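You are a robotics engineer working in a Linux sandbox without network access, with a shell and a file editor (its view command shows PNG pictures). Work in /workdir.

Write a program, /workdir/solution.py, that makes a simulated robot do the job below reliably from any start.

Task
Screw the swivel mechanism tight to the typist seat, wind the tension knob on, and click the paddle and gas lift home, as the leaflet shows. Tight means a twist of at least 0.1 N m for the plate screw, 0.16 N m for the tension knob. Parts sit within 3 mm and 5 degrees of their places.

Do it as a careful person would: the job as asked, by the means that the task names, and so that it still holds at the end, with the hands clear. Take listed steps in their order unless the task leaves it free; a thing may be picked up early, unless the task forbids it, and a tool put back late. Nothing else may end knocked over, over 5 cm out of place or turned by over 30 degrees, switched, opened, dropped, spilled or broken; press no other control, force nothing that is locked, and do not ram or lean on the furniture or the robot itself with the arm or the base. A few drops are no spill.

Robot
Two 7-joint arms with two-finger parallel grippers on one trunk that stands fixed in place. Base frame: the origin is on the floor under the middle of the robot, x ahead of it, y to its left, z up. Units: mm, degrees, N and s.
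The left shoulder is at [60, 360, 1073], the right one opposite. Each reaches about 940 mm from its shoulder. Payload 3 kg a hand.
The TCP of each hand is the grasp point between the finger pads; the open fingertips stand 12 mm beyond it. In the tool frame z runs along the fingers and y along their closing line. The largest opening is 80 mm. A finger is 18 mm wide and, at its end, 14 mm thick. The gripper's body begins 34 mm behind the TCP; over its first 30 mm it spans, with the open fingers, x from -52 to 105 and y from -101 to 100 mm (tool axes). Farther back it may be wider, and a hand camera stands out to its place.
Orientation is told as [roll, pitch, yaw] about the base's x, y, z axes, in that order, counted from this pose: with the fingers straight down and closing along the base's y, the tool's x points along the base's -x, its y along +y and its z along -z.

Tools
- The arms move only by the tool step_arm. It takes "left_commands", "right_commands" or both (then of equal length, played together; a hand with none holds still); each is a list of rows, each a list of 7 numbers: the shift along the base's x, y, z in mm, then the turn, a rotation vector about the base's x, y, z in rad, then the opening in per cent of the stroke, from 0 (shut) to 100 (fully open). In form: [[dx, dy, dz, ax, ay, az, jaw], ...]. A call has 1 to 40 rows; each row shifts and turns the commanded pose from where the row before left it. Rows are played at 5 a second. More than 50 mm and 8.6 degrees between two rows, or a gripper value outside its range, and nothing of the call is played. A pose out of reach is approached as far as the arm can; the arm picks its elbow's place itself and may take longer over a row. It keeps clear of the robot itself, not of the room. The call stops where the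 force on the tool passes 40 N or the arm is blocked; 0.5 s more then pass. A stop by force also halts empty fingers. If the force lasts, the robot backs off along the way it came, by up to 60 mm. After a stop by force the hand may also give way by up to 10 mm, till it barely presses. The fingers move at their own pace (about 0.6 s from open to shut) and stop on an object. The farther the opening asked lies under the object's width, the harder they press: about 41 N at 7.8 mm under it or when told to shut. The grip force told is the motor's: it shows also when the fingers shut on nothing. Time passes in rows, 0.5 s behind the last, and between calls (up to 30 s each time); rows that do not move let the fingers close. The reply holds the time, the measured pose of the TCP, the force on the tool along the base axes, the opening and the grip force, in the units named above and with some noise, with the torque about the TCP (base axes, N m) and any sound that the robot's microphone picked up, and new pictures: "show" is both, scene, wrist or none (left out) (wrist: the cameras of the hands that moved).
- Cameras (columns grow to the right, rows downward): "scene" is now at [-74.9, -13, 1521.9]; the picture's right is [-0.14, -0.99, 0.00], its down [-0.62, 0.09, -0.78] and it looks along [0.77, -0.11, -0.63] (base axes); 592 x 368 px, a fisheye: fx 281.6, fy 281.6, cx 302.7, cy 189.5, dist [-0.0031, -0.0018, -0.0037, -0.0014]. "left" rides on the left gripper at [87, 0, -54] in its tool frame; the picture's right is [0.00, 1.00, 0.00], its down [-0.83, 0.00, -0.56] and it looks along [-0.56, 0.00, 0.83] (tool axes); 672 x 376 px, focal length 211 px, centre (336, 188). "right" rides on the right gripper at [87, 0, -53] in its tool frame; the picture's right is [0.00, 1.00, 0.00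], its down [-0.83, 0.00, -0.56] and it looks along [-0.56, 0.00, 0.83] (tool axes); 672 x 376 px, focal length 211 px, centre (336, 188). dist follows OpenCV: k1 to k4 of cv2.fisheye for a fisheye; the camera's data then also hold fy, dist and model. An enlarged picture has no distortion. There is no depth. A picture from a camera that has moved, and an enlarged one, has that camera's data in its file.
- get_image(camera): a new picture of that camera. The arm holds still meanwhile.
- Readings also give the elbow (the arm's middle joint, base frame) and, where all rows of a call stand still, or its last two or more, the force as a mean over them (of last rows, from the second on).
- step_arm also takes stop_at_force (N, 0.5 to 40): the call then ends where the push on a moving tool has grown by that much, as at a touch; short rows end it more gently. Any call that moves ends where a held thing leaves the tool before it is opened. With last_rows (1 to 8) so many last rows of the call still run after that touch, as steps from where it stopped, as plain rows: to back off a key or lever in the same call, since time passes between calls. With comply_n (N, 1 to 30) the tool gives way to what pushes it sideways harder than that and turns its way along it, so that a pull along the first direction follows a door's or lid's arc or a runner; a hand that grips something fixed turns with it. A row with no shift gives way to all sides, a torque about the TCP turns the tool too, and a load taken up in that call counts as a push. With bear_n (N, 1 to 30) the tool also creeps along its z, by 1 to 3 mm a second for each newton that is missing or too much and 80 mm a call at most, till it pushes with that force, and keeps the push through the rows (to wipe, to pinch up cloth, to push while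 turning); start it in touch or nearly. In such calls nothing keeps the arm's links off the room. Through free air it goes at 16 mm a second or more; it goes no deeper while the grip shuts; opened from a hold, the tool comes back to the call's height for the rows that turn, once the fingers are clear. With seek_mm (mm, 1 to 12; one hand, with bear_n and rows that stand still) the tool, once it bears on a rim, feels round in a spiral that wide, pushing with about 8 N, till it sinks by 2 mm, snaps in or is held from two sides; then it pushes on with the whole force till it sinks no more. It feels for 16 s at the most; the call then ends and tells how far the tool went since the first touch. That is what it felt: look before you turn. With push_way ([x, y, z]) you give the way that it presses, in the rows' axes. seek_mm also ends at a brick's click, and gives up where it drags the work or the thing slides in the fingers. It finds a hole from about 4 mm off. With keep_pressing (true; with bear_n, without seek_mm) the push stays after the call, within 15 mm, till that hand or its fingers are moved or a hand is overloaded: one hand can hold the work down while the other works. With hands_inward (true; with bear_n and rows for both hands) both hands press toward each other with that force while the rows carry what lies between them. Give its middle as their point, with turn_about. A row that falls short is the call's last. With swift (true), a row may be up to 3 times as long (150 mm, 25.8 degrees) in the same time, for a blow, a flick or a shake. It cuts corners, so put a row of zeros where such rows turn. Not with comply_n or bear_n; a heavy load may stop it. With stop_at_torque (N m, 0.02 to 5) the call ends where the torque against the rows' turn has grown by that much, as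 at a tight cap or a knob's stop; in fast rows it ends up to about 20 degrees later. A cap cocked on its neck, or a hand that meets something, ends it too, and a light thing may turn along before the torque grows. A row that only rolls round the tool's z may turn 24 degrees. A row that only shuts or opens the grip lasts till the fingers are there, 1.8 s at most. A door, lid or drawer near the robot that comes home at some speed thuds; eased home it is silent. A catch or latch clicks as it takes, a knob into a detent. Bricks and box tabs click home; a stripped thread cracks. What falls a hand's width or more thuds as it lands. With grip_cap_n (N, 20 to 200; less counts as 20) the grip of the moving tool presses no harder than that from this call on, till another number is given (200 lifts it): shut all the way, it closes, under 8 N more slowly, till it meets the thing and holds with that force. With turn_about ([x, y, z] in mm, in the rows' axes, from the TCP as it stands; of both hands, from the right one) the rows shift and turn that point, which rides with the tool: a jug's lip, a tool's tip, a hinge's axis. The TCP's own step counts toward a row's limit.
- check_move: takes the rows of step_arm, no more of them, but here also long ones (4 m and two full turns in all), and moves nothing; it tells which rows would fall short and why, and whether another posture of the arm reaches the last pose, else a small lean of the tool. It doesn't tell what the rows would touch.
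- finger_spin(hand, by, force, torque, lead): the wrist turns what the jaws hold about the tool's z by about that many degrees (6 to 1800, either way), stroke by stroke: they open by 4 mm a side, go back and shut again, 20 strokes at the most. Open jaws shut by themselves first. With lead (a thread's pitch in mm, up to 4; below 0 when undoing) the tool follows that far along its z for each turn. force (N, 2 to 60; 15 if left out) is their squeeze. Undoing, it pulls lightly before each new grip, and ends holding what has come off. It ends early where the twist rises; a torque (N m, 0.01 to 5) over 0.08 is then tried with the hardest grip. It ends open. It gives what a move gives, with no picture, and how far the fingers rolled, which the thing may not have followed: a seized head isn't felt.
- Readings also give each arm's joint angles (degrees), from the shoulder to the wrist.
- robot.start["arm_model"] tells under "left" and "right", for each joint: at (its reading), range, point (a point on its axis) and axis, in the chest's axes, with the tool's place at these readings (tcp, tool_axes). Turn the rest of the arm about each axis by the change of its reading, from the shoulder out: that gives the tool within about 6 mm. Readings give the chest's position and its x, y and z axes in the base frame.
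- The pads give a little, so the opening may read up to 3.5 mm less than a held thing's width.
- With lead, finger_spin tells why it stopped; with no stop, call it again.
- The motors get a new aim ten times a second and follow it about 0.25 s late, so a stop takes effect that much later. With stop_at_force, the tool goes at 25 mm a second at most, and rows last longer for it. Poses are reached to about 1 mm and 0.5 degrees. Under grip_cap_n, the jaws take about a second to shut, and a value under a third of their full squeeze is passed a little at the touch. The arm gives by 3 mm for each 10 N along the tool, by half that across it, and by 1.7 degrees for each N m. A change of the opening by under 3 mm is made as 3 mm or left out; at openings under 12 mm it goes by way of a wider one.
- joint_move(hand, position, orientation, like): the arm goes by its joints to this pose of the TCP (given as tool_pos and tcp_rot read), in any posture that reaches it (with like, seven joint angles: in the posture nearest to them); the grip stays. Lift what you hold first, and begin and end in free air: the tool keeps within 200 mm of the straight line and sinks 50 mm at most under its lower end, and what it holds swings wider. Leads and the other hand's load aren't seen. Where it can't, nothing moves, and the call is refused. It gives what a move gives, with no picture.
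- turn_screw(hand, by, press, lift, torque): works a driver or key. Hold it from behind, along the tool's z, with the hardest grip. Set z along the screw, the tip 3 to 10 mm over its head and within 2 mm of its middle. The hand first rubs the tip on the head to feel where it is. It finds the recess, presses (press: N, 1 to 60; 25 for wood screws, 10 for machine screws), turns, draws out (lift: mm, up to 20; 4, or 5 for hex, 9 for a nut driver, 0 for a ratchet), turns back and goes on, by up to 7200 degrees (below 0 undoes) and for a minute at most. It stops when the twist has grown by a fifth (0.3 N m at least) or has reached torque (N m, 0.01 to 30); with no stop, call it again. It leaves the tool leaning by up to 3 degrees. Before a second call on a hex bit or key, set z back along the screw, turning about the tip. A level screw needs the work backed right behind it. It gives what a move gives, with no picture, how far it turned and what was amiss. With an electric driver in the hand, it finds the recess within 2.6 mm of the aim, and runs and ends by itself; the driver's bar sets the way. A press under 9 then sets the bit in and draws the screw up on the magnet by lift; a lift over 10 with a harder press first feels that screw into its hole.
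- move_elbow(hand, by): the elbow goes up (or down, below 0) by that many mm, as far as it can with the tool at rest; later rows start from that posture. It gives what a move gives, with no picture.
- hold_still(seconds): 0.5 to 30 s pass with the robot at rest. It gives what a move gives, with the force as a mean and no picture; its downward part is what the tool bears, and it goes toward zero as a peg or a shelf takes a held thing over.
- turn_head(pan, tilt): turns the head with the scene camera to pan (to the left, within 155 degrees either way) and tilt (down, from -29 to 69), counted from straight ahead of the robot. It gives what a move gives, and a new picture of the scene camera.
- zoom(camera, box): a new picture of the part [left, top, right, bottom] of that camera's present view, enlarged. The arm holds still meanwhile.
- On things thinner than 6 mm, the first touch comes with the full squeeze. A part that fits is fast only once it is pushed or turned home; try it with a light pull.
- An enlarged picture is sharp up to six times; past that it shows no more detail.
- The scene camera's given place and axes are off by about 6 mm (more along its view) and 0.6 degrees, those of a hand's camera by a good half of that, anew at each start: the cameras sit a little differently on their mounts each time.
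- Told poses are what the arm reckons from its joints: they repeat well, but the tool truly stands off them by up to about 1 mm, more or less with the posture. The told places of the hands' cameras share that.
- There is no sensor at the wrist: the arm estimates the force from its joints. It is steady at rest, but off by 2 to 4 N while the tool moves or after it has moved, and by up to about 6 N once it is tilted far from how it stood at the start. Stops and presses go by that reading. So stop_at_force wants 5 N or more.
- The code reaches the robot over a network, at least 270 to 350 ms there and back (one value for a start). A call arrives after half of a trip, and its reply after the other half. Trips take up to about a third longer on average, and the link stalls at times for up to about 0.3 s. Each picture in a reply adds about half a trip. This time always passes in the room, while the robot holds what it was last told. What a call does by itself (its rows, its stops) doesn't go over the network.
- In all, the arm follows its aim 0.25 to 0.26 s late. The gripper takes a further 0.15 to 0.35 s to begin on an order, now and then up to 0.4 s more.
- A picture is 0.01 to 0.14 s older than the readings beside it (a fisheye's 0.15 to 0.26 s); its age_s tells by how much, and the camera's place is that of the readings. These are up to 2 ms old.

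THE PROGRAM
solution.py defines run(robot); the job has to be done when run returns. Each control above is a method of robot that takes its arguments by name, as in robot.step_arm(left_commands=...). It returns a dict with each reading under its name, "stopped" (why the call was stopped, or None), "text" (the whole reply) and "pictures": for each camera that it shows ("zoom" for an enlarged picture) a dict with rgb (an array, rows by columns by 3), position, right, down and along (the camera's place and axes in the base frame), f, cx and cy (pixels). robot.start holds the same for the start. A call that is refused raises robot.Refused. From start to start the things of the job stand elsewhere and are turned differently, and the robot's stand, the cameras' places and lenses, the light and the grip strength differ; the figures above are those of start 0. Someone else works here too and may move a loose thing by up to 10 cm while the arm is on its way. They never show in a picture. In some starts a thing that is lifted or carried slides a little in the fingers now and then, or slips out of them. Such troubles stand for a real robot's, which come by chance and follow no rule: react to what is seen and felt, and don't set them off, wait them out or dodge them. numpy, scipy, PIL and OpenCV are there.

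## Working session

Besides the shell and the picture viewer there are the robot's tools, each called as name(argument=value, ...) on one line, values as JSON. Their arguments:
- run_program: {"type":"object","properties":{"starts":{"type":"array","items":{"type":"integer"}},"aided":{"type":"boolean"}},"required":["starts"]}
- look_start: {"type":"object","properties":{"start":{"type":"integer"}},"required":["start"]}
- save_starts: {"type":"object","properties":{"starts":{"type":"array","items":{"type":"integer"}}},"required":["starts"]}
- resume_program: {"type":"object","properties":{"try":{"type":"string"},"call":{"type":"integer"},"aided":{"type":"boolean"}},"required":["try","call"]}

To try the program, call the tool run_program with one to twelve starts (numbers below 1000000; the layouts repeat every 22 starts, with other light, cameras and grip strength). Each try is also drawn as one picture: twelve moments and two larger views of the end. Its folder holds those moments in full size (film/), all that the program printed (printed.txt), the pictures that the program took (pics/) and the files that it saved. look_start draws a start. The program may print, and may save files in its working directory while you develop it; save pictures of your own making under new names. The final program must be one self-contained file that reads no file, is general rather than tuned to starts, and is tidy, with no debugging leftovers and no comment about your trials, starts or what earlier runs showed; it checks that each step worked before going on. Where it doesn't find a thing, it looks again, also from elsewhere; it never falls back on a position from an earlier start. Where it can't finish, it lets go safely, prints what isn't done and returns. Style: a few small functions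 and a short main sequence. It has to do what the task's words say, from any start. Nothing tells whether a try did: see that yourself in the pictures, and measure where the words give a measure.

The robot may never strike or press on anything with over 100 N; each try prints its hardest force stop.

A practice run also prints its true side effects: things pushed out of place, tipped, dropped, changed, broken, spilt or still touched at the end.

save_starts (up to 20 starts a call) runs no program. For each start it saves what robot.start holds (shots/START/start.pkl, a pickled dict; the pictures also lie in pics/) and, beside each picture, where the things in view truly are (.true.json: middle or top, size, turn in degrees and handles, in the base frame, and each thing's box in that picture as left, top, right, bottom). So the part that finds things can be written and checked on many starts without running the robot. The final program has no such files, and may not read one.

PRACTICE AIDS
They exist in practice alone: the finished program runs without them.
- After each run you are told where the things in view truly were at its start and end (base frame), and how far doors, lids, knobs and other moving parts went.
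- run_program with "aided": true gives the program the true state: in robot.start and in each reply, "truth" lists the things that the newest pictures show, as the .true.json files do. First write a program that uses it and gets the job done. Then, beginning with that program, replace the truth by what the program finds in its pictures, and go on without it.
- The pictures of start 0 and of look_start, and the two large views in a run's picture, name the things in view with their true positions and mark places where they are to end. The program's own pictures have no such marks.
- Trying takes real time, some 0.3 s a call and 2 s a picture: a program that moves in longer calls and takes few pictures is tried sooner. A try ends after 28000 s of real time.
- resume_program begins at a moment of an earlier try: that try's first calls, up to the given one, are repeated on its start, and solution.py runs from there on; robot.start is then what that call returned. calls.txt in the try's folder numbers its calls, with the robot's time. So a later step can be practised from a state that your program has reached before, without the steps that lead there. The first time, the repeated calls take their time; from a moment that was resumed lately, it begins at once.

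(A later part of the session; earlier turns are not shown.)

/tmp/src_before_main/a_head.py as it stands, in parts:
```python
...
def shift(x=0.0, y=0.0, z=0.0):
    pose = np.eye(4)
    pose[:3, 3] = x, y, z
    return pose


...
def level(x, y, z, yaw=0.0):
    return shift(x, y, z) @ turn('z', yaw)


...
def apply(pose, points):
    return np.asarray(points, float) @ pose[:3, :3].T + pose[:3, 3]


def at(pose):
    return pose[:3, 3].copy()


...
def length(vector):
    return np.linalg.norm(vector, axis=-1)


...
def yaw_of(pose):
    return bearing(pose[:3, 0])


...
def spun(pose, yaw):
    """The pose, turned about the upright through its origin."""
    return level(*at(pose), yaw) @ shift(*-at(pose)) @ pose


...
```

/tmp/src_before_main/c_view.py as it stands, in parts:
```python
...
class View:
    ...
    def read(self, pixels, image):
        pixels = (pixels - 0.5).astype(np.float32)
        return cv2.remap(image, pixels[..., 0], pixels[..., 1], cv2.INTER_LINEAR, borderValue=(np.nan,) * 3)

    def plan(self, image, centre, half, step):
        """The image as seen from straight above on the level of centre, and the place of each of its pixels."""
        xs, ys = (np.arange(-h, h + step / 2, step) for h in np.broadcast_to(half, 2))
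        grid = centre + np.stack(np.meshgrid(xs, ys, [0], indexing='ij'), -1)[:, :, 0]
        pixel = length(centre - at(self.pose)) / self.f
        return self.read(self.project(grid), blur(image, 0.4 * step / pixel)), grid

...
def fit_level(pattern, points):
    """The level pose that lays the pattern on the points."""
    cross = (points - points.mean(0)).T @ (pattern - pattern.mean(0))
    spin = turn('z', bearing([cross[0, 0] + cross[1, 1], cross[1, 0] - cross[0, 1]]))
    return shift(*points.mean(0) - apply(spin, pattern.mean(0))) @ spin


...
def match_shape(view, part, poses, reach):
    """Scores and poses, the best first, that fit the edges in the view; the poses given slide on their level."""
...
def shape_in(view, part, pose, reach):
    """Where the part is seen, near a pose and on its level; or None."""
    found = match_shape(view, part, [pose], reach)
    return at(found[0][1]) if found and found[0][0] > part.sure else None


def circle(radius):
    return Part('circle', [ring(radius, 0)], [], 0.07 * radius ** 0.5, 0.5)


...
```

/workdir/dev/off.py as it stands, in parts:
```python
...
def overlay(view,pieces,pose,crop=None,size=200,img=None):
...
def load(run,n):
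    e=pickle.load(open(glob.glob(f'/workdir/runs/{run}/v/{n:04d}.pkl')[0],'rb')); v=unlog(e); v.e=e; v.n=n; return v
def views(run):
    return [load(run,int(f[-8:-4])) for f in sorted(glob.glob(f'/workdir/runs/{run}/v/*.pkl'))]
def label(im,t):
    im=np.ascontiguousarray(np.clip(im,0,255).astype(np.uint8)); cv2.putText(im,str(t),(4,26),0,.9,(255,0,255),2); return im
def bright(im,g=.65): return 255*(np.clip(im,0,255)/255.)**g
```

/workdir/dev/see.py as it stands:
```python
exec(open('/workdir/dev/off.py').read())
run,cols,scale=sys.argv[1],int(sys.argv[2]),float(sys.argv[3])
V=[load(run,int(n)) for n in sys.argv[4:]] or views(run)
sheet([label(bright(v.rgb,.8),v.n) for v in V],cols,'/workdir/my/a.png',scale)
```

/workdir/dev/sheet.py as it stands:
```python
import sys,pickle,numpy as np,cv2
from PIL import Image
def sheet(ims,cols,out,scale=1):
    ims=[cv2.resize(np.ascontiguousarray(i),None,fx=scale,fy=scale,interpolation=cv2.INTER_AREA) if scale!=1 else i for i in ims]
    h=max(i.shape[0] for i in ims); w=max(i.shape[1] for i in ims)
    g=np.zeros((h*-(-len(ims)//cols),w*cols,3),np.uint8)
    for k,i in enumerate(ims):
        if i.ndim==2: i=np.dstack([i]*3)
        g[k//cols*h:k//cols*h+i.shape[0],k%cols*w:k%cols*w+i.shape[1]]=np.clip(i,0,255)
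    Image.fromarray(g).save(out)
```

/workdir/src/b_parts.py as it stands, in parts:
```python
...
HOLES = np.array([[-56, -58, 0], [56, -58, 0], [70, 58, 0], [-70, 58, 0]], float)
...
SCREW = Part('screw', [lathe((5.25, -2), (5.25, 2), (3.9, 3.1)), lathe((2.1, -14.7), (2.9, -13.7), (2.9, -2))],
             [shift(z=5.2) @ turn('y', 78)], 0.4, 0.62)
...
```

View /workdir/my/a.png

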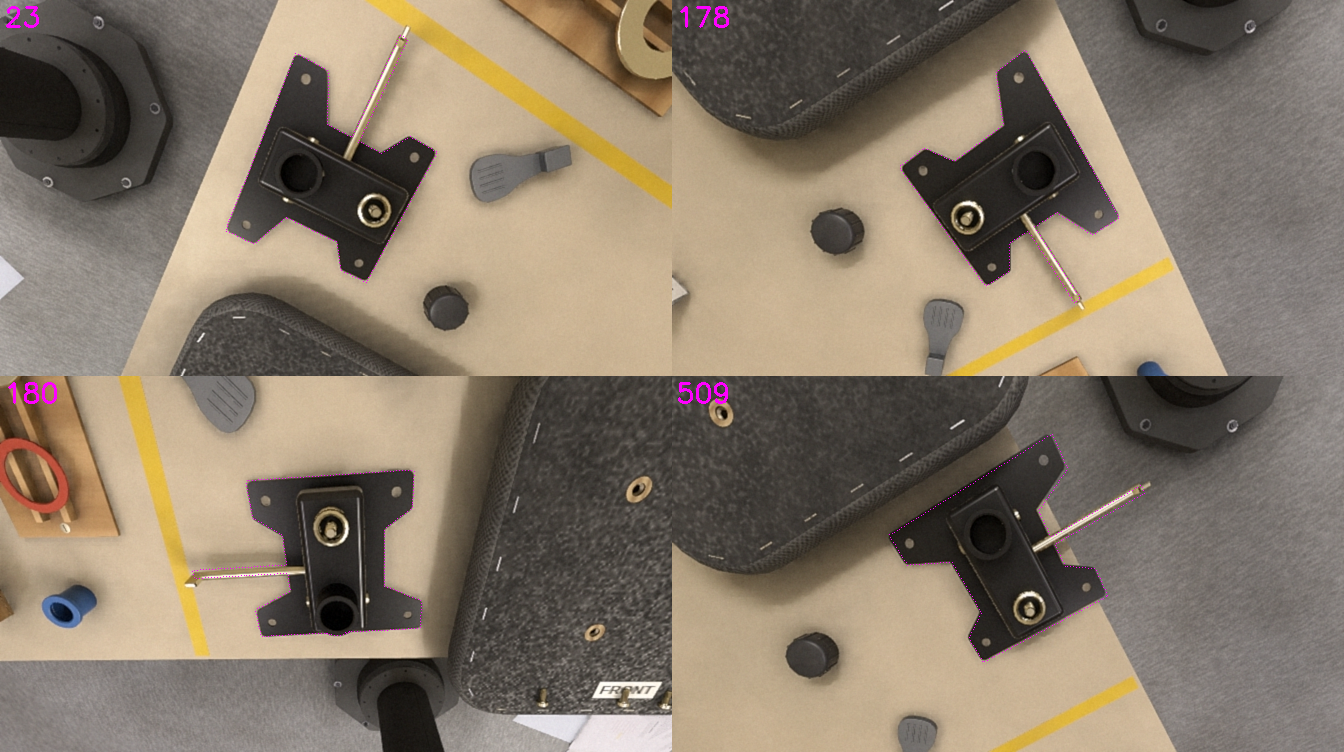

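```bash
cd /workdir; cat > /tmp/a.py <<'E'
exec(open('/workdir/dev/off.py').read())
import os
ims=[]
for run in ('042_start0','042_start2','042_start3'):
    V=[]
    for f in sorted(glob.glob(f'/workdir/runs/{run}/v/*.pkl')):
        e=pickle.load(open(f,'rb'))
        if 'misfit' in e['by']: V.append(int(f[-8:-4]))
    print(run,V)
    for n in V[:8] if run!='042_start0' else V[:16]:
        v=load(run,n); p=np.array(v.e['point'])
        im,_=v.plan(v.rgb,p,9,0.09)
        ims.append(label(bright(np.nan_to_num(im),.6),n))
sheet(ims,8,'/workdir/my/a.png',0.85)
E
python3 /tmp/a.py
```

```text
042_start0 [353, 355, 357, 359, 372, 374, 376, 378, 392, 394, 396, 398, 407, 409, 411, 413, 423, 425, 427, 429, 447, 449, 451, 453, 465, 467, 469, 471, 1261, 1263, 1265, 1267, 1280, 1282, 1284, 1286, 1303, 1305, 1307, 1309, 1318, 1320, 1322, 1324]
042_start2 [296, 298, 300, 302, 313, 315, 317, 319]
042_start3 [203, 205, 207, 209, 224, 226, 228, 230, 249, 251, 253, 255, 269, 271, 273, 275, 290, 292, 294, 296, 306, 308, 310, 312, 326, 328, 330, 332]
```

View /workdir/my/a.png

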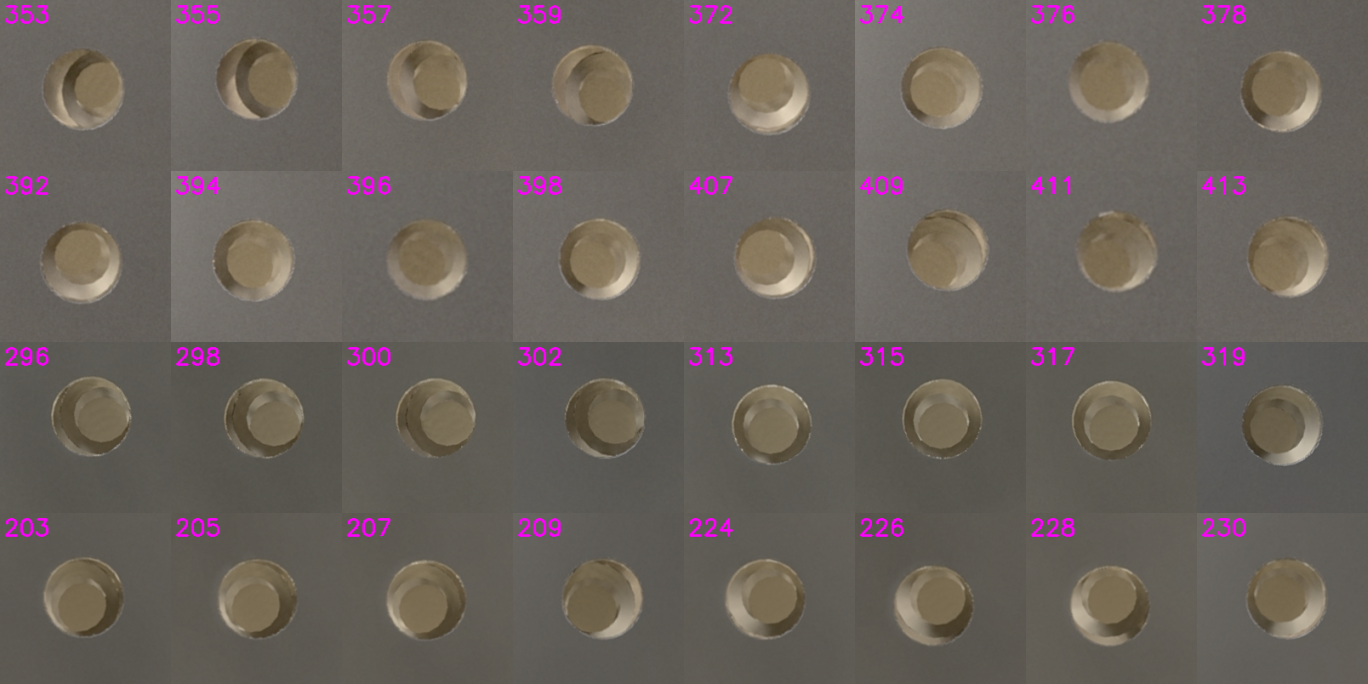

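```bash
cd /workdir; cat > /tmp/a.py <<'E'
exec(open('/workdir/dev/off.py').read())
for run,V in (('042_start0',[353, 355, 357, 359, 372, 374, 376, 378, 392, 394, 396, 398, 407, 409, 411, 413, 423, 425, 427, 429, 447, 449, 451, 453, 465, 467, 469, 471, 1261, 1263, 1265, 1267, 1280, 1282, 1284, 1286, 1303, 1305, 1307, 1309, 1318, 1320, 1322, 1324]),('042_start2',[296, 298, 300, 302, 313, 315, 317, 319]),('042_start3',[203, 205, 207, 209, 224, 226, 228, 230, 249, 251, 253, 255, 269, 271, 273, 275, 290, 292, 294, 296, 306, 308, 310, 312, 326, 328, 330, 332])):
    for i in range(0,len(V),4):
        H=[];B=[];S=[]
        for n in V[i:i+4]:
            v=load(run,n); p=np.array(v.e['point'])
            h=shape_in(v,circle(4.2),shift(*p),5); m=match_shape(v,circle(2.8),[shift(*h-[0,0,9])],3)
            H.append(h);B.append(at(m[0][1]));S.append([round(float(x[0]),2) for x in m[:2]])
        H=np.array(H);B=np.array(B); a=fit_level(HOLES,H); b=fit_level(HOLES,B)
        d=(B-H)[:,:2]
        # rigid fit on the differences
        c=apply(a,HOLES)[:,:2]-at(a)[:2]; A=np.zeros((8,3)); A[::2,0]=1;A[1::2,1]=1;A[::2,2]=-c[:,1];A[1::2,2]=c[:,0]
        x=np.linalg.lstsq(A,d.ravel(),rcond=None)[0]
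        print(run[-1],V[i],S,'res',length((d.ravel()-A@x).reshape(4,2)).round(1),'x',x[:2].round(1),round(np.degrees(x[2]),2),'seat',at(b)[:2].round(1),round(yaw_of(b),2))
E
python3 /tmp/a.py; grep -n "misfit" runs/042_start3/printed.txt runs/042_start2/printed.txt | cut -c1-150
```

```text
0 353 [[0.69], [0.72, 0.49], [0.57, 0.39], [0.6, 0.34]] res [0.  0.3 0.2 0.1] x [0.3 2. ] -0.29 seat [684.  -87.4] -90.69
0 372 [[0.62, 0.28], [0.68, 0.28], [0.51, 0.35], [0.47, 0.38]] res [0.5 0.3 0.3 0.5] x [-0.2 -0.2] 0.45 seat [684.2 -87.7] -90.51
0 392 [[0.61, 0.52], [0.48, 0.38], [0.53, 0.37], [0.57, 0.33]] res [0.9 0.5 0.4 0.9] x [-0.2 -0. ] -0.1 seat [684.2 -87.6] -90.71
0 407 [[0.64, 0.32], [0.49, 0.33], [0.54, 0.32], [0.48, 0.36]] res [0.6 0.2 0.4 0.6] x [ 0.4 -0.8] 0.24 seat [684.2 -87.6] -90.64
0 423 [[0.49, 0.32], [0.5, 0.33], [0.51, 0.34], [0.49, 0.35]] res [0.6 0.4 0.1 0.4] x [ 0.2 -0.1] 0.59 seat [684.1 -87.1] -90.6
0 447 [[0.57, 0.3], [0.49, 0.33], [0.52, 0.33], [0.47, 0.46]] res [0.1 0.2 0.6 0.3] x [ 0.3 -0.4] 0.39 seat [684.6 -87.1] -90.83
0 465 [[0.68, 0.37], [0.41, 0.39], [0.58, 0.34], [0.42, 0.37]] res [0.3 0.4 0.2 0.2] x [ 0.4 -0.3] 0.64 seat [684.3 -86.6] -91.1
0 1261 [[0.6, 0.3], [0.67, 0.29], [0.49, 0.34], [0.43, 0.37]] res [0.4 0.5 0.5 0.4] x [0.1 1. ] -0.06 seat [684.6 -87.4] -90.61
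0 1280 [[0.53, 0.32], [0.54, 0.31], [0.49, 0.37], [0.5, 0.29]] res [0.5 0.7 0.2 0.7] x [-0.4 -0.5] 0.1 seat [684.2 -87.7] -90.74
0 1303 [[0.56, 0.34], [0.67, 0.34], [0.51, 0.35], [0.59, 0.32]] res [0.7 0.4 0.6 0.3] x [-0.4 -0.3] 0.84 seat [684.4 -87.4] -90.52
0 1318 [[0.71, 0.3], [0.52, 0.31], [0.53, 0.3], [0.54, 0.33]] res [0.2 0.3 0.6 0.6] x [ 1.  -0.3] 0.04 seat [684.5 -87.6] -90.9
2 296 [[0.64, 0.35], [0.72, 0.34], [0.66], [0.52, 0.47]] res [0.5 0.3 0.1 0.8] x [0.1 1.2] 0.18 seat [667.1  39.6] -91.11
2 313 [[0.6, 0.4], [0.73, 0.35], [0.66, 0.4], [0.59, 0.22]] res [0.4 0.6 0.3 0.4] x [ 0.2 -0.5] -0.11 seat [666.7  39.2] -91.38
3 203 [[0.76, 0.37], [0.66, 0.31], [0.71, 0.32], [0.76, 0.33]] res [0.1 0.2 0.1 0.4] x [ 0.9 -0.6] -0.09 seat [658.7 -82. ] -94.24
3 224 [[0.63, 0.33], [0.63, 0.48], [0.65, 0.39], [0.68, 0.34]] res [0.2 0.2 0.3 0.6] x [-0.5  0. ] -0.32 seat [658.6 -82.2] -94.21
3 249 [[0.76, 0.33], [0.71, 0.31], [0.64, 0.33], [0.59, 0.42]] res [0.2 0.3 0.3 0.7] x [-0.4  0.7] -0.31 seat [658.4 -82.1] -94.25
3 269 [[0.8, 0.33], [0.74, 0.31], [0.65, 0.32], [0.64, 0.37]] res [0.2 0.2 0.2 0.4] x [ 0.9 -0.1] -0.36 seat [658.7 -82. ] -94.34
3 290 [[0.71, 0.34], [0.66, 0.24], [0.75, 0.35], [0.66, 0.36]] res [0.2 0.3 0.  0.5] x [-1.2 -0. ] 0.04 seat [658.5 -82.1] -94.13
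3 306 [[0.8, 0.34], [0.72, 0.32], [0.62, 0.35], [0.72, 0.36]] res [0.  0.1 0.2 0.3] x [0.7 0. ] -0.5 seat [658.6 -82.1] -94.26
3 326 [[0.66, 0.39], [0.64, 0.35], [0.62, 0.36], [0.66]] res [0.3 0.1 0.3 0.3] x [-0.1 -0.2] -0.07 seat [658.5 -82.4] -94.24
runs/042_start3/printed.txt:62:  misfit 1.23 [-0.9  0.6] 0.09 [([656.0, -106.0, 825.0], -94.0, 0)]
runs/042_start3/printed.txt:63:  misfit 0.99 [ 0.5 -0. ] 0.32 [([657.0, -106.0, 825.0], -94.0, 0)]
runs/042_start3/printed.txt:64:  misfit 1.27 [ 0.4 -0.7] 0.31 [([657.0, -107.0, 825.0], -94.0, 0)]
runs/042_start3/printed.txt:65:  misfit 1.4 [-0.9  0.1] 0.36 [([656.0, -106.0, 825.0], -94.0, 0)]
runs/042_start3/printed.txt:66:  misfit 1.26 [1.2 0. ] -0.04 [([658.0, -106.0, 825.0], -94.0, 0)]
runs/042_start3/printed.txt:67:  misfit 1.4 [-0.7 -0. ] 0.5 [([656.0, -106.0, 825.0], -94.0, 0)]
runs/042_start3/printed.txt:68:  misfit 0.36 [0.1 0.2] 0.07 [([657.0, -106.0, 825.0], -94.0, 0)]
runs/042_start2/printed.txt:95:  misfit 1.44 [-0.1 -1.2] -0.18 [([667.0, 15.0, 825.0], -91.0, 0)]
runs/042_start2/printed.txt:96:  misfit 0.67 [-0.2  0.5] 0.11 [([667.0, 17.0, 825.0], -91.0, 0)]
```

```bash
cd /workdir; grep -n "" runs/042_start2/printed.txt | cut -c1-200 | sed -n 1,150p
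```

```text
1:overview [720. -28. 795.] y-90.0 [ 824.  -257.1  740. ]
2:   feel calibrate # 18 True [-0.5 -1.  18.4] [-0.7  1.6  1.1]
3:calibrate left [ 0.7  0.8 -5.9] [-0.18, 0.49, 0.2] [706.2 -32.1 794.7] y-90.2 [([707.0, -32.0, 767.0], -90.0, 0)]
4: inspect 23 mechanism True [702.6 317.1 739.7] y-117.5 [([691.0, 297.0, 770.0], -117.0, 0)]
5: inspect 27 knob True [896.1 354.1 739.7] y-10.7 [([897.0, 355.0, 754.0], -65.0, 0)]
6: inspect 31 paddle True [892.3 288.3 739.7] y-170.0 [([898.0, 259.0, 750.0], -80.0, 0)]
7:   feel calibrate # 46 True [ 0.4 -0.5  9.6] [1.1 1.4 3.2]
8:calibrate right [-0.5  0.5  2.2] [0.01, -0.02, 0.28] [707.5 -30.9 795. ] y-90.4 [([707.0, -32.0, 767.0], -90.0, 0)]
9:driver [ 804.7 -262.7  740. ] [([805.0, -263.0, 899.0], -90.0, 0)]
10: inspect 53 gas lift True [ 637.3 -437.1  765. ] y-124.8 [([647.0, -422.0, 765.0], -125.0, 91)]
11: inspect 57 screw True [ 535.1 -308.7  745.2] y58.7 [([532.0, -314.0, 744.0], -173.0, 78)]
12: inspect 61 screw True [ 552.8 -397.2  745.2] y127.6 [([556.0, -402.0, 744.0], -104.0, 78)]
13: inspect 67 screw True [ 733.6 -241.4  745.2] y-104.2 [([735.0, -236.0, 744.0], 77.0, 77)]
14: inspect 69 screw True [ 720.1 -290.5  745.2] y151.4 [([725.0, -293.0, 744.0], -81.0, 78)]
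15:CHECKPOINT survey call 69 clock 189.8
16:seat right [707.3 -30.8 795. ] y-90.4 [([707.0, -32.0, 767.0], -90.0, 0)]
17: inspect 75 screw True [ 535.4 -308.8  745.2] y58.1 [([532.0, -314.0, 744.0], -173.0, 78)]
18:   feel close_on # 79 False [ 0.4 -0.3  0.2] [1.2 0.8 3.4]
19:   feel close_on # 80 True [ 0.2 -0.5  2.7] [ 2.1 -0.2  4.2]
20: take right screw [ 535.8 -308.2  745.2] y59.0 lean [-0.  0.] cost 0.0 w 9.8 # 83
21:   feel put # 85 False [ 0.5  0.4 -0.3] [3.7 0.4 3.2]
22:   feel put # 89 False [ 0.3 -0.4  0. ] [0.8 0.3 2. ]
23: carried True right screw # 91
24: inspect 93 screw True [576.5 -30.2 800.2] y-179.4 [([582.0, -30.0, 799.0], -53.0, 78)]
25: inspect 95 screw True [ 553.  -396.7  745.2] y127.5 [([556.0, -402.0, 744.0], -104.0, 78)]
26:   feel close_on # 99 False [-0.5 -0.5  0.6] [-0.1  0.9  1. ]
27:   feel close_on # 100 True [-0.5 -0.6  2.5] [1.8 0.5 1. ]
28: take right screw [ 553.1 -396.7  745.2] y126.8 lean [-8. -6.] cost 1.2 w 9.5 # 103
29:   feel put # 105 False [ 0.6  1.  -0.2] [ 0.1 -1.2  0.8]
30:   feel put # 108 False [ 0.1  0.1 -0.1] [ 0.5 -1.7  2.3]
31: carried True right screw # 110
32: inspect 112 screw True [576.2  12.6 800.2] y179.0 [([582.0, 12.0, 799.0], -52.0, 78)]
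33: inspect 114 screw True [ 733.5 -241.4  745.2] y-104.0 [([735.0, -236.0, 744.0], 77.0, 77)]
34: carried False right screw # 114
35: carried False left screw # 114
36:   #119 step_arm > stopped in row 3 (right hand): the force on the tool passed its limit at 40 N (the readings are from after the stop); the commanded pose is now the measured one
37:  both stopped in row 3 (right hand): the force on the tool passed its limit at 40 N (the readings are from after the stop); the commanded pose is now the measured one [648.4 155.3 784.8] [-1.2  4.
38:seat right [708.3 -24.2 795. ] y-90.5 [([708.0, -25.0, 767.0], -90.0, 0)]
39:   #131 step_arm > stopped in row 5 (right hand): the force on the tool passed its limit at 40 N (the readings are from after the stop); the commanded pose is now the measured one
40:  both stopped in row 5 (right hand): the force on the tool passed its limit at 40 N (the readings are from after the stop); the commanded pose is now the measured one [650.9 171.9 784.7] [-2.1  6.
41:seat right [709.3  -8.2 795. ] y-91.1 [([709.0, -9.0, 767.0], -91.0, 0)]
42: carried False right screw # 138
43: carried False left screw # 138
44:   #143 step_arm > stopped in row 3 (right hand): the force on the tool passed its limit at 40 N (the readings are from after the stop); the commanded pose is now the measured one
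45:  both stopped in row 3 (right hand): the force on the tool passed its limit at 40 N (the readings are from after the stop); the commanded pose is now the measured one [684.  175.1 785.2] [-2.   4.
46:seat left [709.3  -4.9 794.7] y-90.9 [([710.0, -4.0, 767.0], -91.0, 0)]
47:   #156 step_arm > stopped in row 6 (right hand): the force on the tool passed its limit at 40 N (the readings are from after the stop); the commanded pose is now the measured one
48:  both stopped in row 6 (right hand): the force on the tool passed its limit at 40 N (the readings are from after the stop); the commanded pose is now the measured one [682.6 191.2 785. ] [-0.4  4.
49:seat left [711.   11.3 794.7] y-90.9 [([711.0, 12.0, 767.0], -91.0, 0)]
50: carried False right screw # 161
51: carried False left screw # 161
52: inspect 163 mechanism True [702.4 317.3 739.7] y-117.4 [([691.0, 297.0, 770.0], -117.0, 0)]
53:   feel close_on # 167 False [-0.7 -0.9  0.4] [0.  0.8 2. ]
54: take left mechanism [701.7 317.1 739.7] y-117.7 lean [-0. -0.] cost -15.0 w 38.1 # 171
55:   feel put # 173 False [-0.9 -0.4 -0.3] [-1.7  0.9 -5.5]
56:   feel put # 177 False [ 0.1 -0.1  0.2] [-1.1 -0.4 -6.9]
57: carried True left mechanism # 179
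58:   #184 step_arm > stopped in row 5 (right hand): the force on the tool passed its limit at 40 N (the readings are from after the stop); the commanded pose is now the measured one
59:  both stopped in row 5 (right hand): the force on the tool passed its limit at 40 N (the readings are from after the stop); the commanded pose is now the measured one [654.8 205.6 784.5] [-2.2  5.
60:seat left [712.4  23.9 794.7] y-91.3 [([713.0, 24.0, 767.0], -91.0, 0)]
61:seat left [712.7  40.1 794.7] y-91.5 [([713.0, 40.0, 767.0], -91.0, 0)]
62:   feel close_on # 204 False [ 0.2  0.4 -0.2] [-1.3 -1.   0.4]
63:   feel close_on # 205 False [0.1 0.3 2.6] [ 0.1 -1.3  5.6]
64: take right screw [ 731.9 -241.3  745.2] y-107.9 lean [  6. -29.] cost 33.8 w 9.5 # 208
65:   feel put # 210 False [ 0.6 -0.8 -0.8] [ 0.5 -0.3  0.5]
66:   feel put # 214 False [ 0.  -0.1 -0.2] [ 1.  -3.6  0.7]
67: carried True right screw # 216
68: inspect 218 screw True [589.7  -7.4 800.2] y122.3 [([593.0, -12.0, 799.0], -110.0, 78)]
69:   feel close_on # 222 False [ 0.  -0.2 -0.6] [ 0.7 -0.5  1.7]
70:   feel close_on # 223 True [0.1 0.3 2.7] [ 1.5 -0.2  3.6]
71: take right screw [589.6  -6.3 800.2] y121.7 lean [-0. -0.] cost 0.0 w 9.8 # 226
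72:   feel put # 228 False [ 0.7 -1.  -0.2] [1.  0.4 2.6]
73:   feel put # 230 False [-0.5  0.2  0.1] [-0.3  0.3  2.3]
74: carried True right screw # 232
75: inspect 234 screw True [581.    2.4 800.2] y175.6 [([586.0, 2.0, 799.0], -54.0, 78)]
76: inspect 236 screw True [ 720.1 -290.4  745.2] y151.4 [([725.0, -293.0, 744.0], -81.0, 78)]
77:   feel close_on # 240 False [-0.1 -0.3 -0.1] [ 0.  -1.8  1.2]
78:   feel close_on # 241 True [-0.3 -0.1  2.5] [-1.5 -1.1  2.6]
79: take right screw [ 720.1 -290.4  745.2] y150.5 lean [-13. -27.] cost 6.2 w 9.5 # 244
80:   feel put # 246 False [0.5 0.  0.3] [-2.  -1.9  0.1]
81:   feel put # 254 False [-0.   0.4 -0.2] [1.8 0.  2.7]
82: carried True right screw # 256
83: inspect 258 screw True [579.  -39.9 800.2] y179.6 [([584.0, -40.0, 799.0], -53.0, 78)]
84:CHECKPOINT lay_screws call 258 clock 674.9
85:seat left [712.9  40.1 794.7] y-91.6 [([713.0, 40.0, 767.0], -91.0, 0)]
86:seat left [667.   39.6 794.7] y-91.3 [([667.0, 40.0, 767.0], -91.0, 0)]
87:CHECKPOINT bring_seat_near call 271 clock 721.9
88:seat left [666.9  39.7 794.7] y-91.3 [([667.0, 40.0, 767.0], -91.0, 0)]
89: inspect 275 mechanism True [700.5 355.9 739.7] y17.8 [([724.0, 364.0, 770.0], 18.0, 0)]
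90:   feel close_on # 279 False [-0.1  0.2 -0.2] [-2.4  1.3  1.7]
91: take left mechanism [700.6 355.3 739.7] y17.7 lean [0. 0.] cost -15.0 w 38.1 # 282
92:   feel put # 284 False [-0.3  0.4  0.4] [-0.9  0.7 -4.7]
93:   feel put # 290 False [ 0.2  0.2 -0.2] [-1.9  1.  -5.2]
94: inspect 294 mechanism True [668.1  37.6 794.7] y-91.4 [([667.0, 15.0, 825.0], -91.0, 0)]
95:  misfit 1.44 [-0.1 -1.2] -0.18 [([667.0, 15.0, 825.0], -91.0, 0)]
96:  misfit 0.67 [-0.2  0.5] 0.11 [([667.0, 17.0, 825.0], -91.0, 0)]
97:CHECKPOINT place_mechanism call 319 clock 811.6
98: inspect 321 mechanism True [667.   39.4 794.7] y-91.4 [([667.0, 17.0, 825.0], -91.0, 0)]
99:seat left [667.2  38.9 794.7] y-91.5 [([667.0, 40.0, 767.0], -91.0, 0)]
100: inspect 324 screw True [530.6 -38.6 800.2] y176.9 [([536.0, -39.0, 799.0], -55.0, 78)]
101: inspect 326 screw True [530.5 -38.7 800.2] y177.1 [([536.0, -39.0, 799.0], -55.0, 78)]
102:   feel close_on # 330 False [-0.1  0.3 -0. ] [-1.3 -3.6  0.2]
103:   feel close_on # 331 True [0.2 1.  2.5] [-0.5 -3.7  1.2]
104: take right screw [530.9 -38.3 800.2] y176.2 lean [ -4. -72.] cost -72 w 9.5 # 334
105:   shape circle 336 [0.9 1.9 0. ] [0.79]
106:   shape circle 338 [1.2 2.5 0. ] [0.85, 0.25]
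107:  sight [0.4 1.1 1.6]
108:   head 339 (array([ 0.3,  0.3, -0.5]), array([-0. , -3.6]))
109:   feel insert_screw # 341 True [-0.5  0.4  0.1] [ 1.5 -3.1 -0.3]
110:   head 344 (array([ 0.2, -1.7,  0.1]), array([-9. , -2.2]))
111:   feel straighten # 346 False [ 0.8 -0.3 -0.7] [ 0.3 -0.7  3. ]
112:   head 350 (array([1.2, 0.5, 0.4]), array([18.2, -7.1]))
113:   feel straighten # 352 False [ 0.4 -0.3 -0.7] [ 0.6 -0.2  3. ]
114:   head 356 (array([-0.2,  1.5,  0.2]), array([-9.1, 11.2]))
115:   feel straighten # 358 False [ 0.3 -0.3  1.2] [-0.4  1.5  3.7]
116:   head 362 (array([-0.7,  0.8,  0.3]), array([-15.3,  -2.5]))
117:   feel straighten # 364 False [ 0.6 -0.4 -1. ] [-0.4 -1.8  2.5]
118:TROUBLE # 367 set_screw < set_screws
119:set_screws: the screw does not stand in its hole
120: RECOVERED # 369
121: inspect 372 mechanism True [667.8  38.7 794.7] y-91.4 [([667.0, 16.0, 825.0], -91.0, 0)]
122:seat left [668.   38.3 794.7] y-91.5 [([667.0, 40.0, 767.0], -91.0, 0)]
123: inspect 377 screw False [723.8 -31.3 805.6] [([724.0, -31.0, 798.0], -130.0, 0)]
124: inspect 389 screw False [532.4   2.3 800.2] [([539.0, 1.0, 799.0], -56.0, 78)]
125: inspect 391 screw True [541.2  46.2 800.2] y171.8 [([547.0, 45.0, 799.0], -57.0, 78)]
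126: inspect 393 screw True [541.8  46.  800.2] y173.4 [([547.0, 45.0, 799.0], -57.0, 78)]
127: inspect 398 screw False [541.8  46.  800.2] [([547.0, 45.0, 799.0], -57.0, 78)]
128: inspect 404 screw True [532.    0.6 799.9] y174.6 [([539.0, 1.0, 799.0], -56.0, 78)]
129:   feel close_on # 408 False [ 0.2 -0.8  0.4] [-4.6  0.4  5.7]
130:   feel close_on # 409 True [-0.1 -1.1  2.8] [-4.6  0.7  7.4]
131: take left screw [532.1   1.3 799.9] y175.2 lean [ -6. -72.] cost -72 w 9.5 # 412
132:   shape circle 414 [-0.7 -6.7  0. ] [0.64, 0.42]
133:   shape circle 416 None [0.42, 0.4]
134:TROUBLE # 416 sight < insert_screw < set_screw < set_screws
135:set_screws: the place for the screw was not seen
136:   feel put # 420 False [-1.8 -0.2 -0.3] [-5.4  0.7  4.9]
137:   feel put # 423 False [ 0.  -0.3  0.3] [-3.9  1.   5.7]
138: RECOVERED # 425
139: inspect 427 mechanism True [667.1  38.4 794.7] y-91.5 [([667.0, 16.0, 825.0], -91.0, 0)]
140:seat left [667.3  37.9 794.7] y-91.6 [([667.0, 40.0, 767.0], -91.0, 0)]
141: inspect 431 screw False [535.7   0.8 800.2] [([539.0, 0.0, 799.0], -54.0, 78)]
142: inspect 596 screw True [540.9  44.8 799.9] y173.8 [([547.0, 45.0, 799.0], -57.0, 78)]
143: inspect 599 screw True [541.4  45.8 800.2] y174.3 [([547.0, 45.0, 799.0], -57.0, 78)]
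144: inspect 604 screw False [541.4  45.8 800.2] [([547.0, 45.0, 799.0], -57.0, 78)]
145: inspect 654 screw False [541.4  45.6 799.9] [([547.0, 45.0, 799.0], -57.0, 78)]
146: inspect 696 screw True [541.   44.7 799.9] y173.8 [([547.0, 45.0, 799.0], -57.0, 78)]
147:TROUBLE # 708 insert_screw < set_screw < set_screws
148:set_screws: no hand finds a way to bring a screw to its hole
149: RECOVERED # 710
150: inspect 712 mechanism True [667.7  39.2 794.7] y-91.4 [([667.0, 16.0, 825.0], -91.0, 0)]
```

```bash
cd /workdir; grep -n "" runs/042_start3/printed.txt | cut -c1-180 | sed -n 69,190p | grep -v "close_on\|inspect\|seat "; echo; grep -n "" runs/042_start0/printed.txt | cut -c1-180 | grep -A45 "CHECKPOINT place_mech" | grep -v "close_on\|inspect"
```

```text
69:CHECKPOINT place_mechanism call 332 clock 782.1
76: take right screw [ 516.7 -115.7  799.9] y165.6 lean [-18. -70.] cost -72 w 10.5 # 347
77:   shape circle 349 [-0.5  0.   0. ] [0.92, 0.33]
78:   shape circle 351 [-0.4 -0.1  0. ] [0.94, 0.29]
79:  sight [-0.5 -0.  -0. ]
80:   head 352 (array([-0.6, -0.2, -0.2]), array([0.1, 0.4]))
81:   feel insert_screw # 356 True [-0.  -0.1  0.9] [ 0.1 -0.9  1.4]
82:   head 359 (array([-1.1, -2.5,  0. ]), array([-6.4,  2.7]))
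89: take right screw [524.6 -74.1 799.9] y172.5 lean [-10. -71.] cost -72 w 9.6 # 373
90:   shape circle 375 [-0.1 -0.3  0. ] [0.9]
91:   shape circle 377 [ 0.  -0.1  0. ] [0.93, 0.29]
92:  sight [-0.3 -0.3  0.4]
93:   head 378 (array([-0.5, -0.4,  1. ]), array([0.5, 0.4]))
94:   feel insert_screw # 380 False [ 0.8 -0.4  2. ] [-0.3 -1.7  4.1]
95:   head 383 (array([-0.3, -0.1,  0.1]), array([ 1. , -0.1]))
102: take right screw [526.5 -33.2 799.9] y170.3 lean [-12. -71.] cost -72 w 9.6 # 397
103:   shape circle 399 [0.2 0.3 0. ] [0.97]
104:   shape circle 401 [0.3 0.3 0. ] [0.96, 0.38]
105:  sight [0.2 0.3 0. ]
106:   head 402 (array([-1.1,  0.1,  0.4]), array([-0.9, -0.2]))
107:   feel insert_screw # 410 True [-0.3 -0.7  1.9] [-0.2 -1.5  2.7]
108:   head 413 (array([-0.5, -2.4, -0. ]), array([2.3, 1.6]))
115: take right screw [531.3   6.7 799.9] y-165.8 lean [ 17. -69.] cost -72 w 9.6 # 429
116:   #430 step_arm > heard: thud | stopped in row 34 (right hand): the held thing left the tool; the commanded pose is now the measured one
117:TROUBLE # 430 follow < cross < travel < sight < insert_screw < set_screw < set_screws
118:set_screws: the right hand did not get where it should: stopped in row 34 (right hand): the held thing left the tool; the commanded pose is now the measured one
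119: RECOVERED # 433
126: take right screw [700.9   5.8 799.9] y94.4 lean [-20.   0.] cost 5.0 w 9.6 # 451
127:   feel put # 453 False [0.5 1.  0.6] [-0.2 -1.4  1.3]
128:   feel put # 455 False [ 0.4  0.1 -0.2] [-0.3 -1.   1.6]
129: carried True right screw # 457
134: take right screw [528.5 -74.4 799.9] y169.0 lean [-13. -71.] cost -72 w 9.3 # 469
135:   shape circle 471 [ 0.  -0.4  0. ] [0.91, 0.34]
136:   shape circle 473 [ 0.2 -0.1  0. ] [0.92, 0.27]
137:  sight [-0.3 -0.3  0.5]
138:   head 474 (array([-0.1, -0.6, -1.6]), array([-1.1,  3.2]))
139:   feel insert_screw # 482 True [-0.1  0.  -0.2] [ 0.5 -2.4  0.9]
140:   head 485 (array([-2.2, -1.7,  0.1]), array([-2.8, 10.9]))
141:   feel straighten # 487 False [-0.   0.2 -0.7] [ 1.4 -0.5  2.4]
142:   head 491 (array([-0.4, -0.1,  0.1]), array([-0.1,  0.6]))
143:CHECKPOINT set_screws call 491 clock 1145.9
146:driver [ 803.5 -364.7  739.7] [([805.0, -362.0, 899.0], -90.0, 0)]
148:   shape bit 502 [ 3.4 -0.8  0. ] [0.55, 0.49]
149:   head 504 (array([-2.1,  0.4, -0.2]), array([10.7, -5.4]))
150:   feel drive # 512 True [-0.  -0.2  9. ] [ 0.4 -0.8 -0.8]
151:   bear drive 9 [ 594.1 -136.2 1007.7] [ 0.3 -1.8  5.7]
152:   bear drive 9 [ 594.2 -136.2 1005.8] [ 0.8 -1.1  4.7]
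153:   bear drive 9 [ 594.  -135.9 1004.5] [ 0.3 -1.8  4.9]
154:   bear drive 9 [ 594.1 -136.1 1003. ] [ 0.6 -1.6  4.7]
155:   bear drive 9 [ 593.5 -135.7 1002.3] [ 1.3 -1.8  5.9]
156:   #518 step_arm > heard: click
157:   bear drive 9 [ 593.7 -136.3 1002.3] [ 1.  -1.8  3.4]
158:   shape bit 522 [0.2 0.4 0. ] [0.54, 0.53]
159:   head 524 (array([-2.4,  1.7, -0.1]), array([ 9.8, -4.7]))
160:   feel drive # 529 True [0.6 0.2 7.5] [ 0.7 -1.5 -1.2]
161:   bear drive 9 [ 602.2  -23.2 1007.7] [ 0.6 -1.7  4.1]
162:   bear drive 9 [ 601.7  -23.2 1006.5] [ 0.4 -0.8  4.7]
163:   bear drive 9 [ 602.4  -23.1 1004.8] [ 0.5 -1.5  6.2]
164:   bear drive 9 [ 602.   -23.1 1003.3] [ 1.3 -1.5  4.9]
165:   #534 step_arm > heard: click
166:   bear drive 9 [ 602.   -22.9 1002.2] [ 2.1 -2.1  5.5]
167:   shape bit 538 [1.4 0.2 0. ] [0.56, 0.54]
168:   head 540 (array([-8.6,  1. , -0.3]), array([8. , 2.6]))
169:   feel drive # 544 True [ 0.6 -0.5  5.9] [ 0.8 -1.2 -0.8]
170:   bear drive 9 [ 702.1 -157.4 1006.8] [-0.2 -0.6  6.2]
171:   bear drive 9 [ 701.8 -157.6 1004.9] [ 0.3 -1.   5.5]
172:   bear drive 9 [ 702.3 -157.4 1003.5] [-0.4 -1.3  4.9]
173:   bear drive 9 [ 702.3 -157.4 1002.5] [-0.8 -0.5  5.9]
174:   #549 step_arm > heard: click
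175:   bear drive 9 [ 701.9 -157.3 1002.5] [ 0.3 -1.8  5.4]
176:   shape bit 553 [ 0.6 -0.2  0. ] [0.57, 0.55]
177:   head 555 (array([-5.1,  1.3,  0. ]), array([  0. , -13.2]))
178:   feel drive # 559 True [1.6 0.2 6.8] [ 1.6 -0.2 -1. ]
179:   bear drive 9 [ 715.9  -18.2 1007.4] [ 1.5 -1.8  5.4]
180:   bear drive 9 [ 716.4  -18.1 1005.8] [-0.9 -1.5  6.5]
181:   bear drive 9 [ 716.2  -18.2 1004.7] [ 0.3 -1.9  5.4]
182:   bear drive 9 [ 716.5  -18.1 1002.3] [ 1.6 -1.3  5.6]
183:   bear drive 9 [ 716.   -18.  1002.3] [ 1.8 -1.2  5.9]
184:   bear drive 9 [ 716.   -17.7 1002.3] [ 0.9 -0.6  4. ]
185:   #566 step_arm > heard: click
186:   bear drive 9 [ 716.5  -17.9 1002.3] [ 0.2 -1.8  5.1]
187:   shape bit 570 [1.  0.4 0. ] [0.57, 0.45]
188:   shape circle 571 [1. 1. 0.] [0.71]
189:   feel return_driver # 576 True [0.4 1.1 3.9] [ 1.9 -1.2 -0.3]
190:CHECKPOINT drive_screws call 578 clock 1346.0

212:CHECKPOINT place_mechanism call 1324 clock 3711.3
214:seat right [684.7 -83.8 795.4] y-90.7 [([684.0, -87.0, 767.0], -91.0, 0)]
219: take right screw [ 548.4 -165.5  800.6] y-175.0 lean [  6. -71.] cost -72 w 9.6 # 1340
220:   shape circle 1342 [-0.7 -1.   0. ] [0.93]
221:   shape circle 1344 [-0.4 -0.3  0. ] [0.94, 0.3]
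222:  sight [-1.4 -1.9  2.2]
223:   head 1345 (array([1.1, 1.1, 0.3]), array([ 0.2, -0.7]))
224:   feel insert_screw # 1352 True [ 0.2 -0.3  5.3] [0.6 0.9 2.8]
225:   head 1355 (array([1.8, 7.2, 0. ]), array([-1.3,  4. ]))
226:   feel straighten # 1357 False [ 0.3 -0.1 -1.2] [ 1.6 -0.7  1.2]
227:   head 1362 (array([-6.4, -1.6, -0.1]), array([0.2, 1. ]))
228:   feel straighten # 1364 False [-0.2  0.7 -0.9] [ 1.6 -0.3  1.3]
229:   head 1368 (array([-8.1, -6. ,  0.4]), array([  3.4, -16.7]))
230:   feel straighten # 1370 False [-0.4  0.3  0.7] [ 1.4 -1.   0.4]
231:   head 1374 (array([10.4, -8.1,  0.6]), array([ 11. , -21.9]))
232:   feel straighten # 1376 True [1.3 1.7 5.4] [ 0.7  0.6 -1.3]
233:TROUBLE # 1378 set_screw < set_screws
234:set_screws: the screw does not stand in its hole
235: RECOVERED # 1380
237:seat right [684.3 -89.1 795.4] y-93.4 [([684.0, -87.0, 767.0], -91.0, 0)]
239: carried False right screw # 1384
240: carried False left screw # 1384
242:seat right [657.5 -86.7 795.4] y-93.6 [([656.0, -85.0, 767.0], -91.0, 0)]
243: carried False right screw # 1394
244: carried False left screw # 1394
246:seat right [630.  -83.2 795.4] y-94.0 [([629.0, -82.0, 767.0], -91.0, 0)]
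247: carried False right screw # 1404
248: carried False left screw # 1404
250:seat right [602.9 -81.1 795.4] y-94.3 [([602.0, -79.0, 767.0], -92.0, 0)]
251: carried False right screw # 1414
252: carried False left screw # 1414
254:seat right [579.1 -82.3 795.4] y-96.4 [([579.0, -80.0, 767.0], -94.0, 0)]
255: carried False right screw # 1424
256: carried False left screw # 1424
257:   #1430 step_arm > heard: thud, thud, thud, thud
```

```bash
cd /workdir; python3 dev/see.py 042_start2 4 0.5 336 338 339 344 350 356 362 375 414 416 727 729
```

```text
(no output)
```

View /workdir/my/a.png

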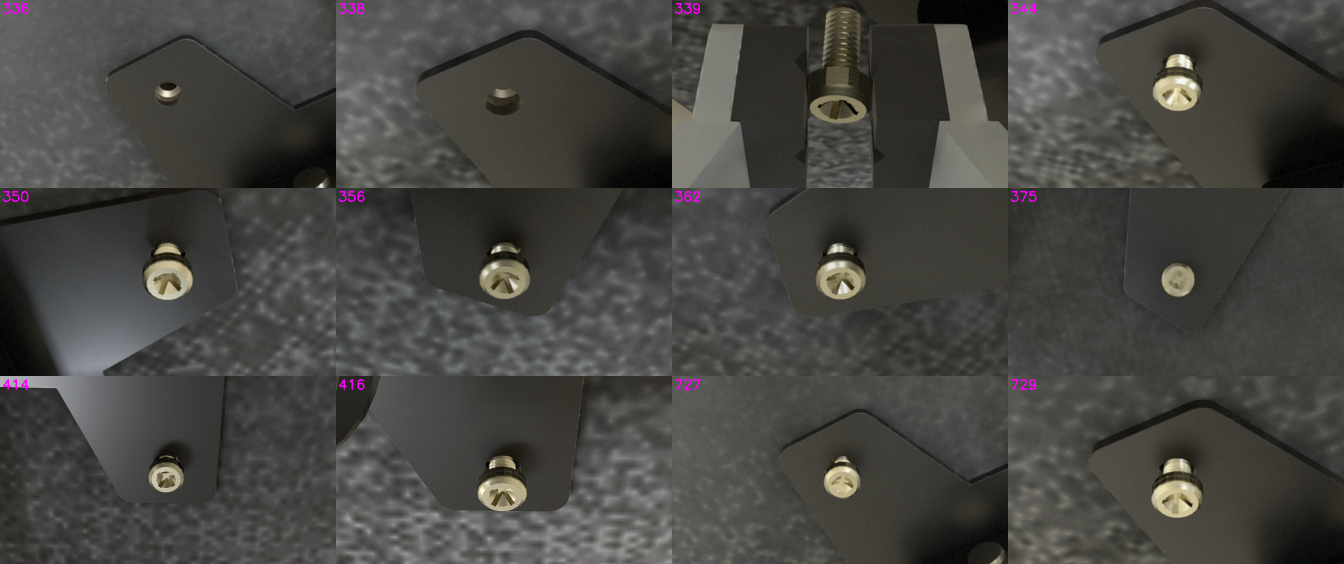

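```bash
cd /workdir; grep -n "" runs/042_start1/printed.txt | cut -c1-170 | sed -n 9,60p; cat > /tmp/a.py <<'E'
exec(open('/workdir/dev/off.py').read())
V=views('042_start1'); print([(v.n,v.e['by'][-1][:4],v.e['by'][-2][:5]) for v in V[20:]])
E
python3 /tmp/a.py
```

```text
9:driver [ 804.1 -263.3  739.6] [([805.0, -263.0, 899.0], -90.0, 0)]
10: inspect 53 gas lift True [ 531.5 -318.9  764.6] y120.2 [([540.0, -334.0, 765.0], 39.0, 91)]
11: inspect 57 screw True [ 545.9 -262.6  744.8] y-24.0 [([540.0, -260.0, 744.0], -154.0, 78)]
12: inspect 61 screw True [ 606.4 -420.3  744.8] y122.2 [([609.0, -425.0, 744.0], -109.0, 78)]
13: inspect 63 screw True [ 705.2 -299.6  744.8] y-60.3 [([702.0, -294.0, 744.0], 171.0, 78)]
14: inspect 65 screw True [ 664.2 -343.3  744.8] y-50.4 [([661.0, -338.0, 744.0], -180.0, 78)]
15:CHECKPOINT survey call 65 clock 177.2
16:seat right [709.1 -17.8 794.6] y2.1 [([709.0, -17.0, 767.0], 2.0, 0)]
17: inspect 69 screw True [ 546.  -262.3  744.8] y-24.3 [([540.0, -260.0, 744.0], -154.0, 78)]
18:TROUBLE # 72 take < pick < carry < lay_ready < lay_screws
19:lay_screws: the screw is no longer where it was
20: RECOVERED # 74
21:seat right [708.9 -18.3 794.6] y2.0 [([709.0, -17.0, 767.0], 2.0, 0)]
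22: inspect 80 screw True [ 545.9 -262.7  744.8] y-24.2 [([540.0, -260.0, 744.0], -154.0, 78)]
23:TROUBLE # 83 take < pick < carry < lay_ready < lay_screws
24:lay_screws: the screw is no longer where it was
25: RECOVERED # 85
26:seat right [708.7 -18.  794.6] y2.0 [([709.0, -17.0, 767.0], 2.0, 0)]
27: inspect 91 screw True [ 545.8 -262.4  744.8] y-24.2 [([540.0, -260.0, 744.0], -154.0, 78)]
28:TROUBLE # 94 take < pick < carry < lay_ready < lay_screws
29:lay_screws: the screw is no longer where it was
30: RECOVERED # 96
31:seat right [709.  -18.1 794.6] y2.1 [([709.0, -17.0, 767.0], 2.0, 0)]
32: inspect 102 screw True [ 545.8 -262.5  744.8] y-24.4 [([540.0, -260.0, 744.0], -154.0, 78)]
33:TROUBLE # 105 take < pick < carry < lay_ready < lay_screws
34:lay_screws: the screw is no longer where it was
35: RECOVERED # 107
36:seat right [708.7 -18.1 794.6] y2.1 [([709.0, -17.0, 767.0], 2.0, 0)]
37: inspect 113 screw True [ 545.9 -262.8  744.8] y-24.5 [([540.0, -260.0, 744.0], -154.0, 78)]
38:TROUBLE # 116 take < pick < carry < lay_ready < lay_screws
39:lay_screws: the screw is no longer where it was
40: RECOVERED # 118
41:seat right [708.8 -18.3 794.6] y2.0 [([709.0, -17.0, 767.0], 2.0, 0)]
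42: inspect 124 screw True [ 546.  -262.4  744.8] y-24.7 [([540.0, -260.0, 744.0], -154.0, 78)]
43:TROUBLE # 127 take < pick < carry < lay_ready < lay_screws
44:lay_screws: the screw is no longer where it was
45: RECOVERED # 129
46:Not done: lay the screws ready; draw the seat near; set the mechanism on the seat; stand the screws in their holes; drive the screws tight; wind the tension knob on; c
[(53, 'look', 'inspe'), (55, 'look', 'searc'), (57, 'look', 'inspe'), (59, 'look', 'searc'), (61, 'look', 'inspe'), (63, 'look', 'inspe'), (65, 'look', 'inspe'), (67, 'look', 'find_'), (69, 'look', 'inspe'), (72, 'take', 'g'), (76, 'look', 'find_'), (78, 'look', 'find_'), (80, 'look', 'inspe'), (83, 'take', 'g'), (87, 'look', 'find_'), (89, 'look', 'find_'), (91, 'look', 'inspe'), (94, 'take', 'g'), (98, 'look', 'find_'), (100, 'look', 'find_'), (102, 'look', 'inspe'), (105, 'take', 'g'), (109, 'look', 'find_'), (111, 'look', 'find_'), (113, 'look', 'inspe'), (116, 'take', 'g'), (120, 'look', 'find_'), (122, 'look', 'find_'), (124, 'look', 'inspe'), (127, 'take', 'g')]
```

```bash
cd /workdir; cat > /tmp/a.py <<'E'
exec(open('/workdir/dev/off.py').read())
p=level(546,-262.3,739.6,-24.3)@SCREW.rests[0]; ims=[]
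for n in (55,69,72,83):
    v=load('042_start1',n)
    m=match_shape(v,SCREW,[spun(p,y) for y in (0,-6,6)],3.2)
    print(n,at(v.pose),v.e['tcp'][:3,3],v.e['tcp'][:3,2],[(round(float(s),2),at(q).round(1)) for s,q in m[:2]])
    ims.append(label(overlay(v,SCREW.pieces,p),n))
sheet(ims,2,'/workdir/my/a.png',.8)
E
python3 /tmp/a.py
```

```text
55 [ 587.4  -270.56 1000.83] [ 551.4 -213.9  924.2] [ 0.13 -0.22 -0.97] [(0.79, array([ 546. , -262.7,  744.8]))]
69 [ 551.8  -265.46  914.93] [ 515.1 -209.2  838.7] [ 0.13 -0.22 -0.97] [(0.82, array([ 546. , -262.3,  744.8]))]
72 [ 477.03 -295.91  862.36] [ 546.9 -258.3  797.9] [-0.08 -0.04 -1.  ] [(0.24, array([ 546.4, -262.3,  744.8]))]
83 [ 475.53 -297.63  862.15] [ 545.5 -259.8  798.1] [-0.08 -0.03 -1.  ] []
```

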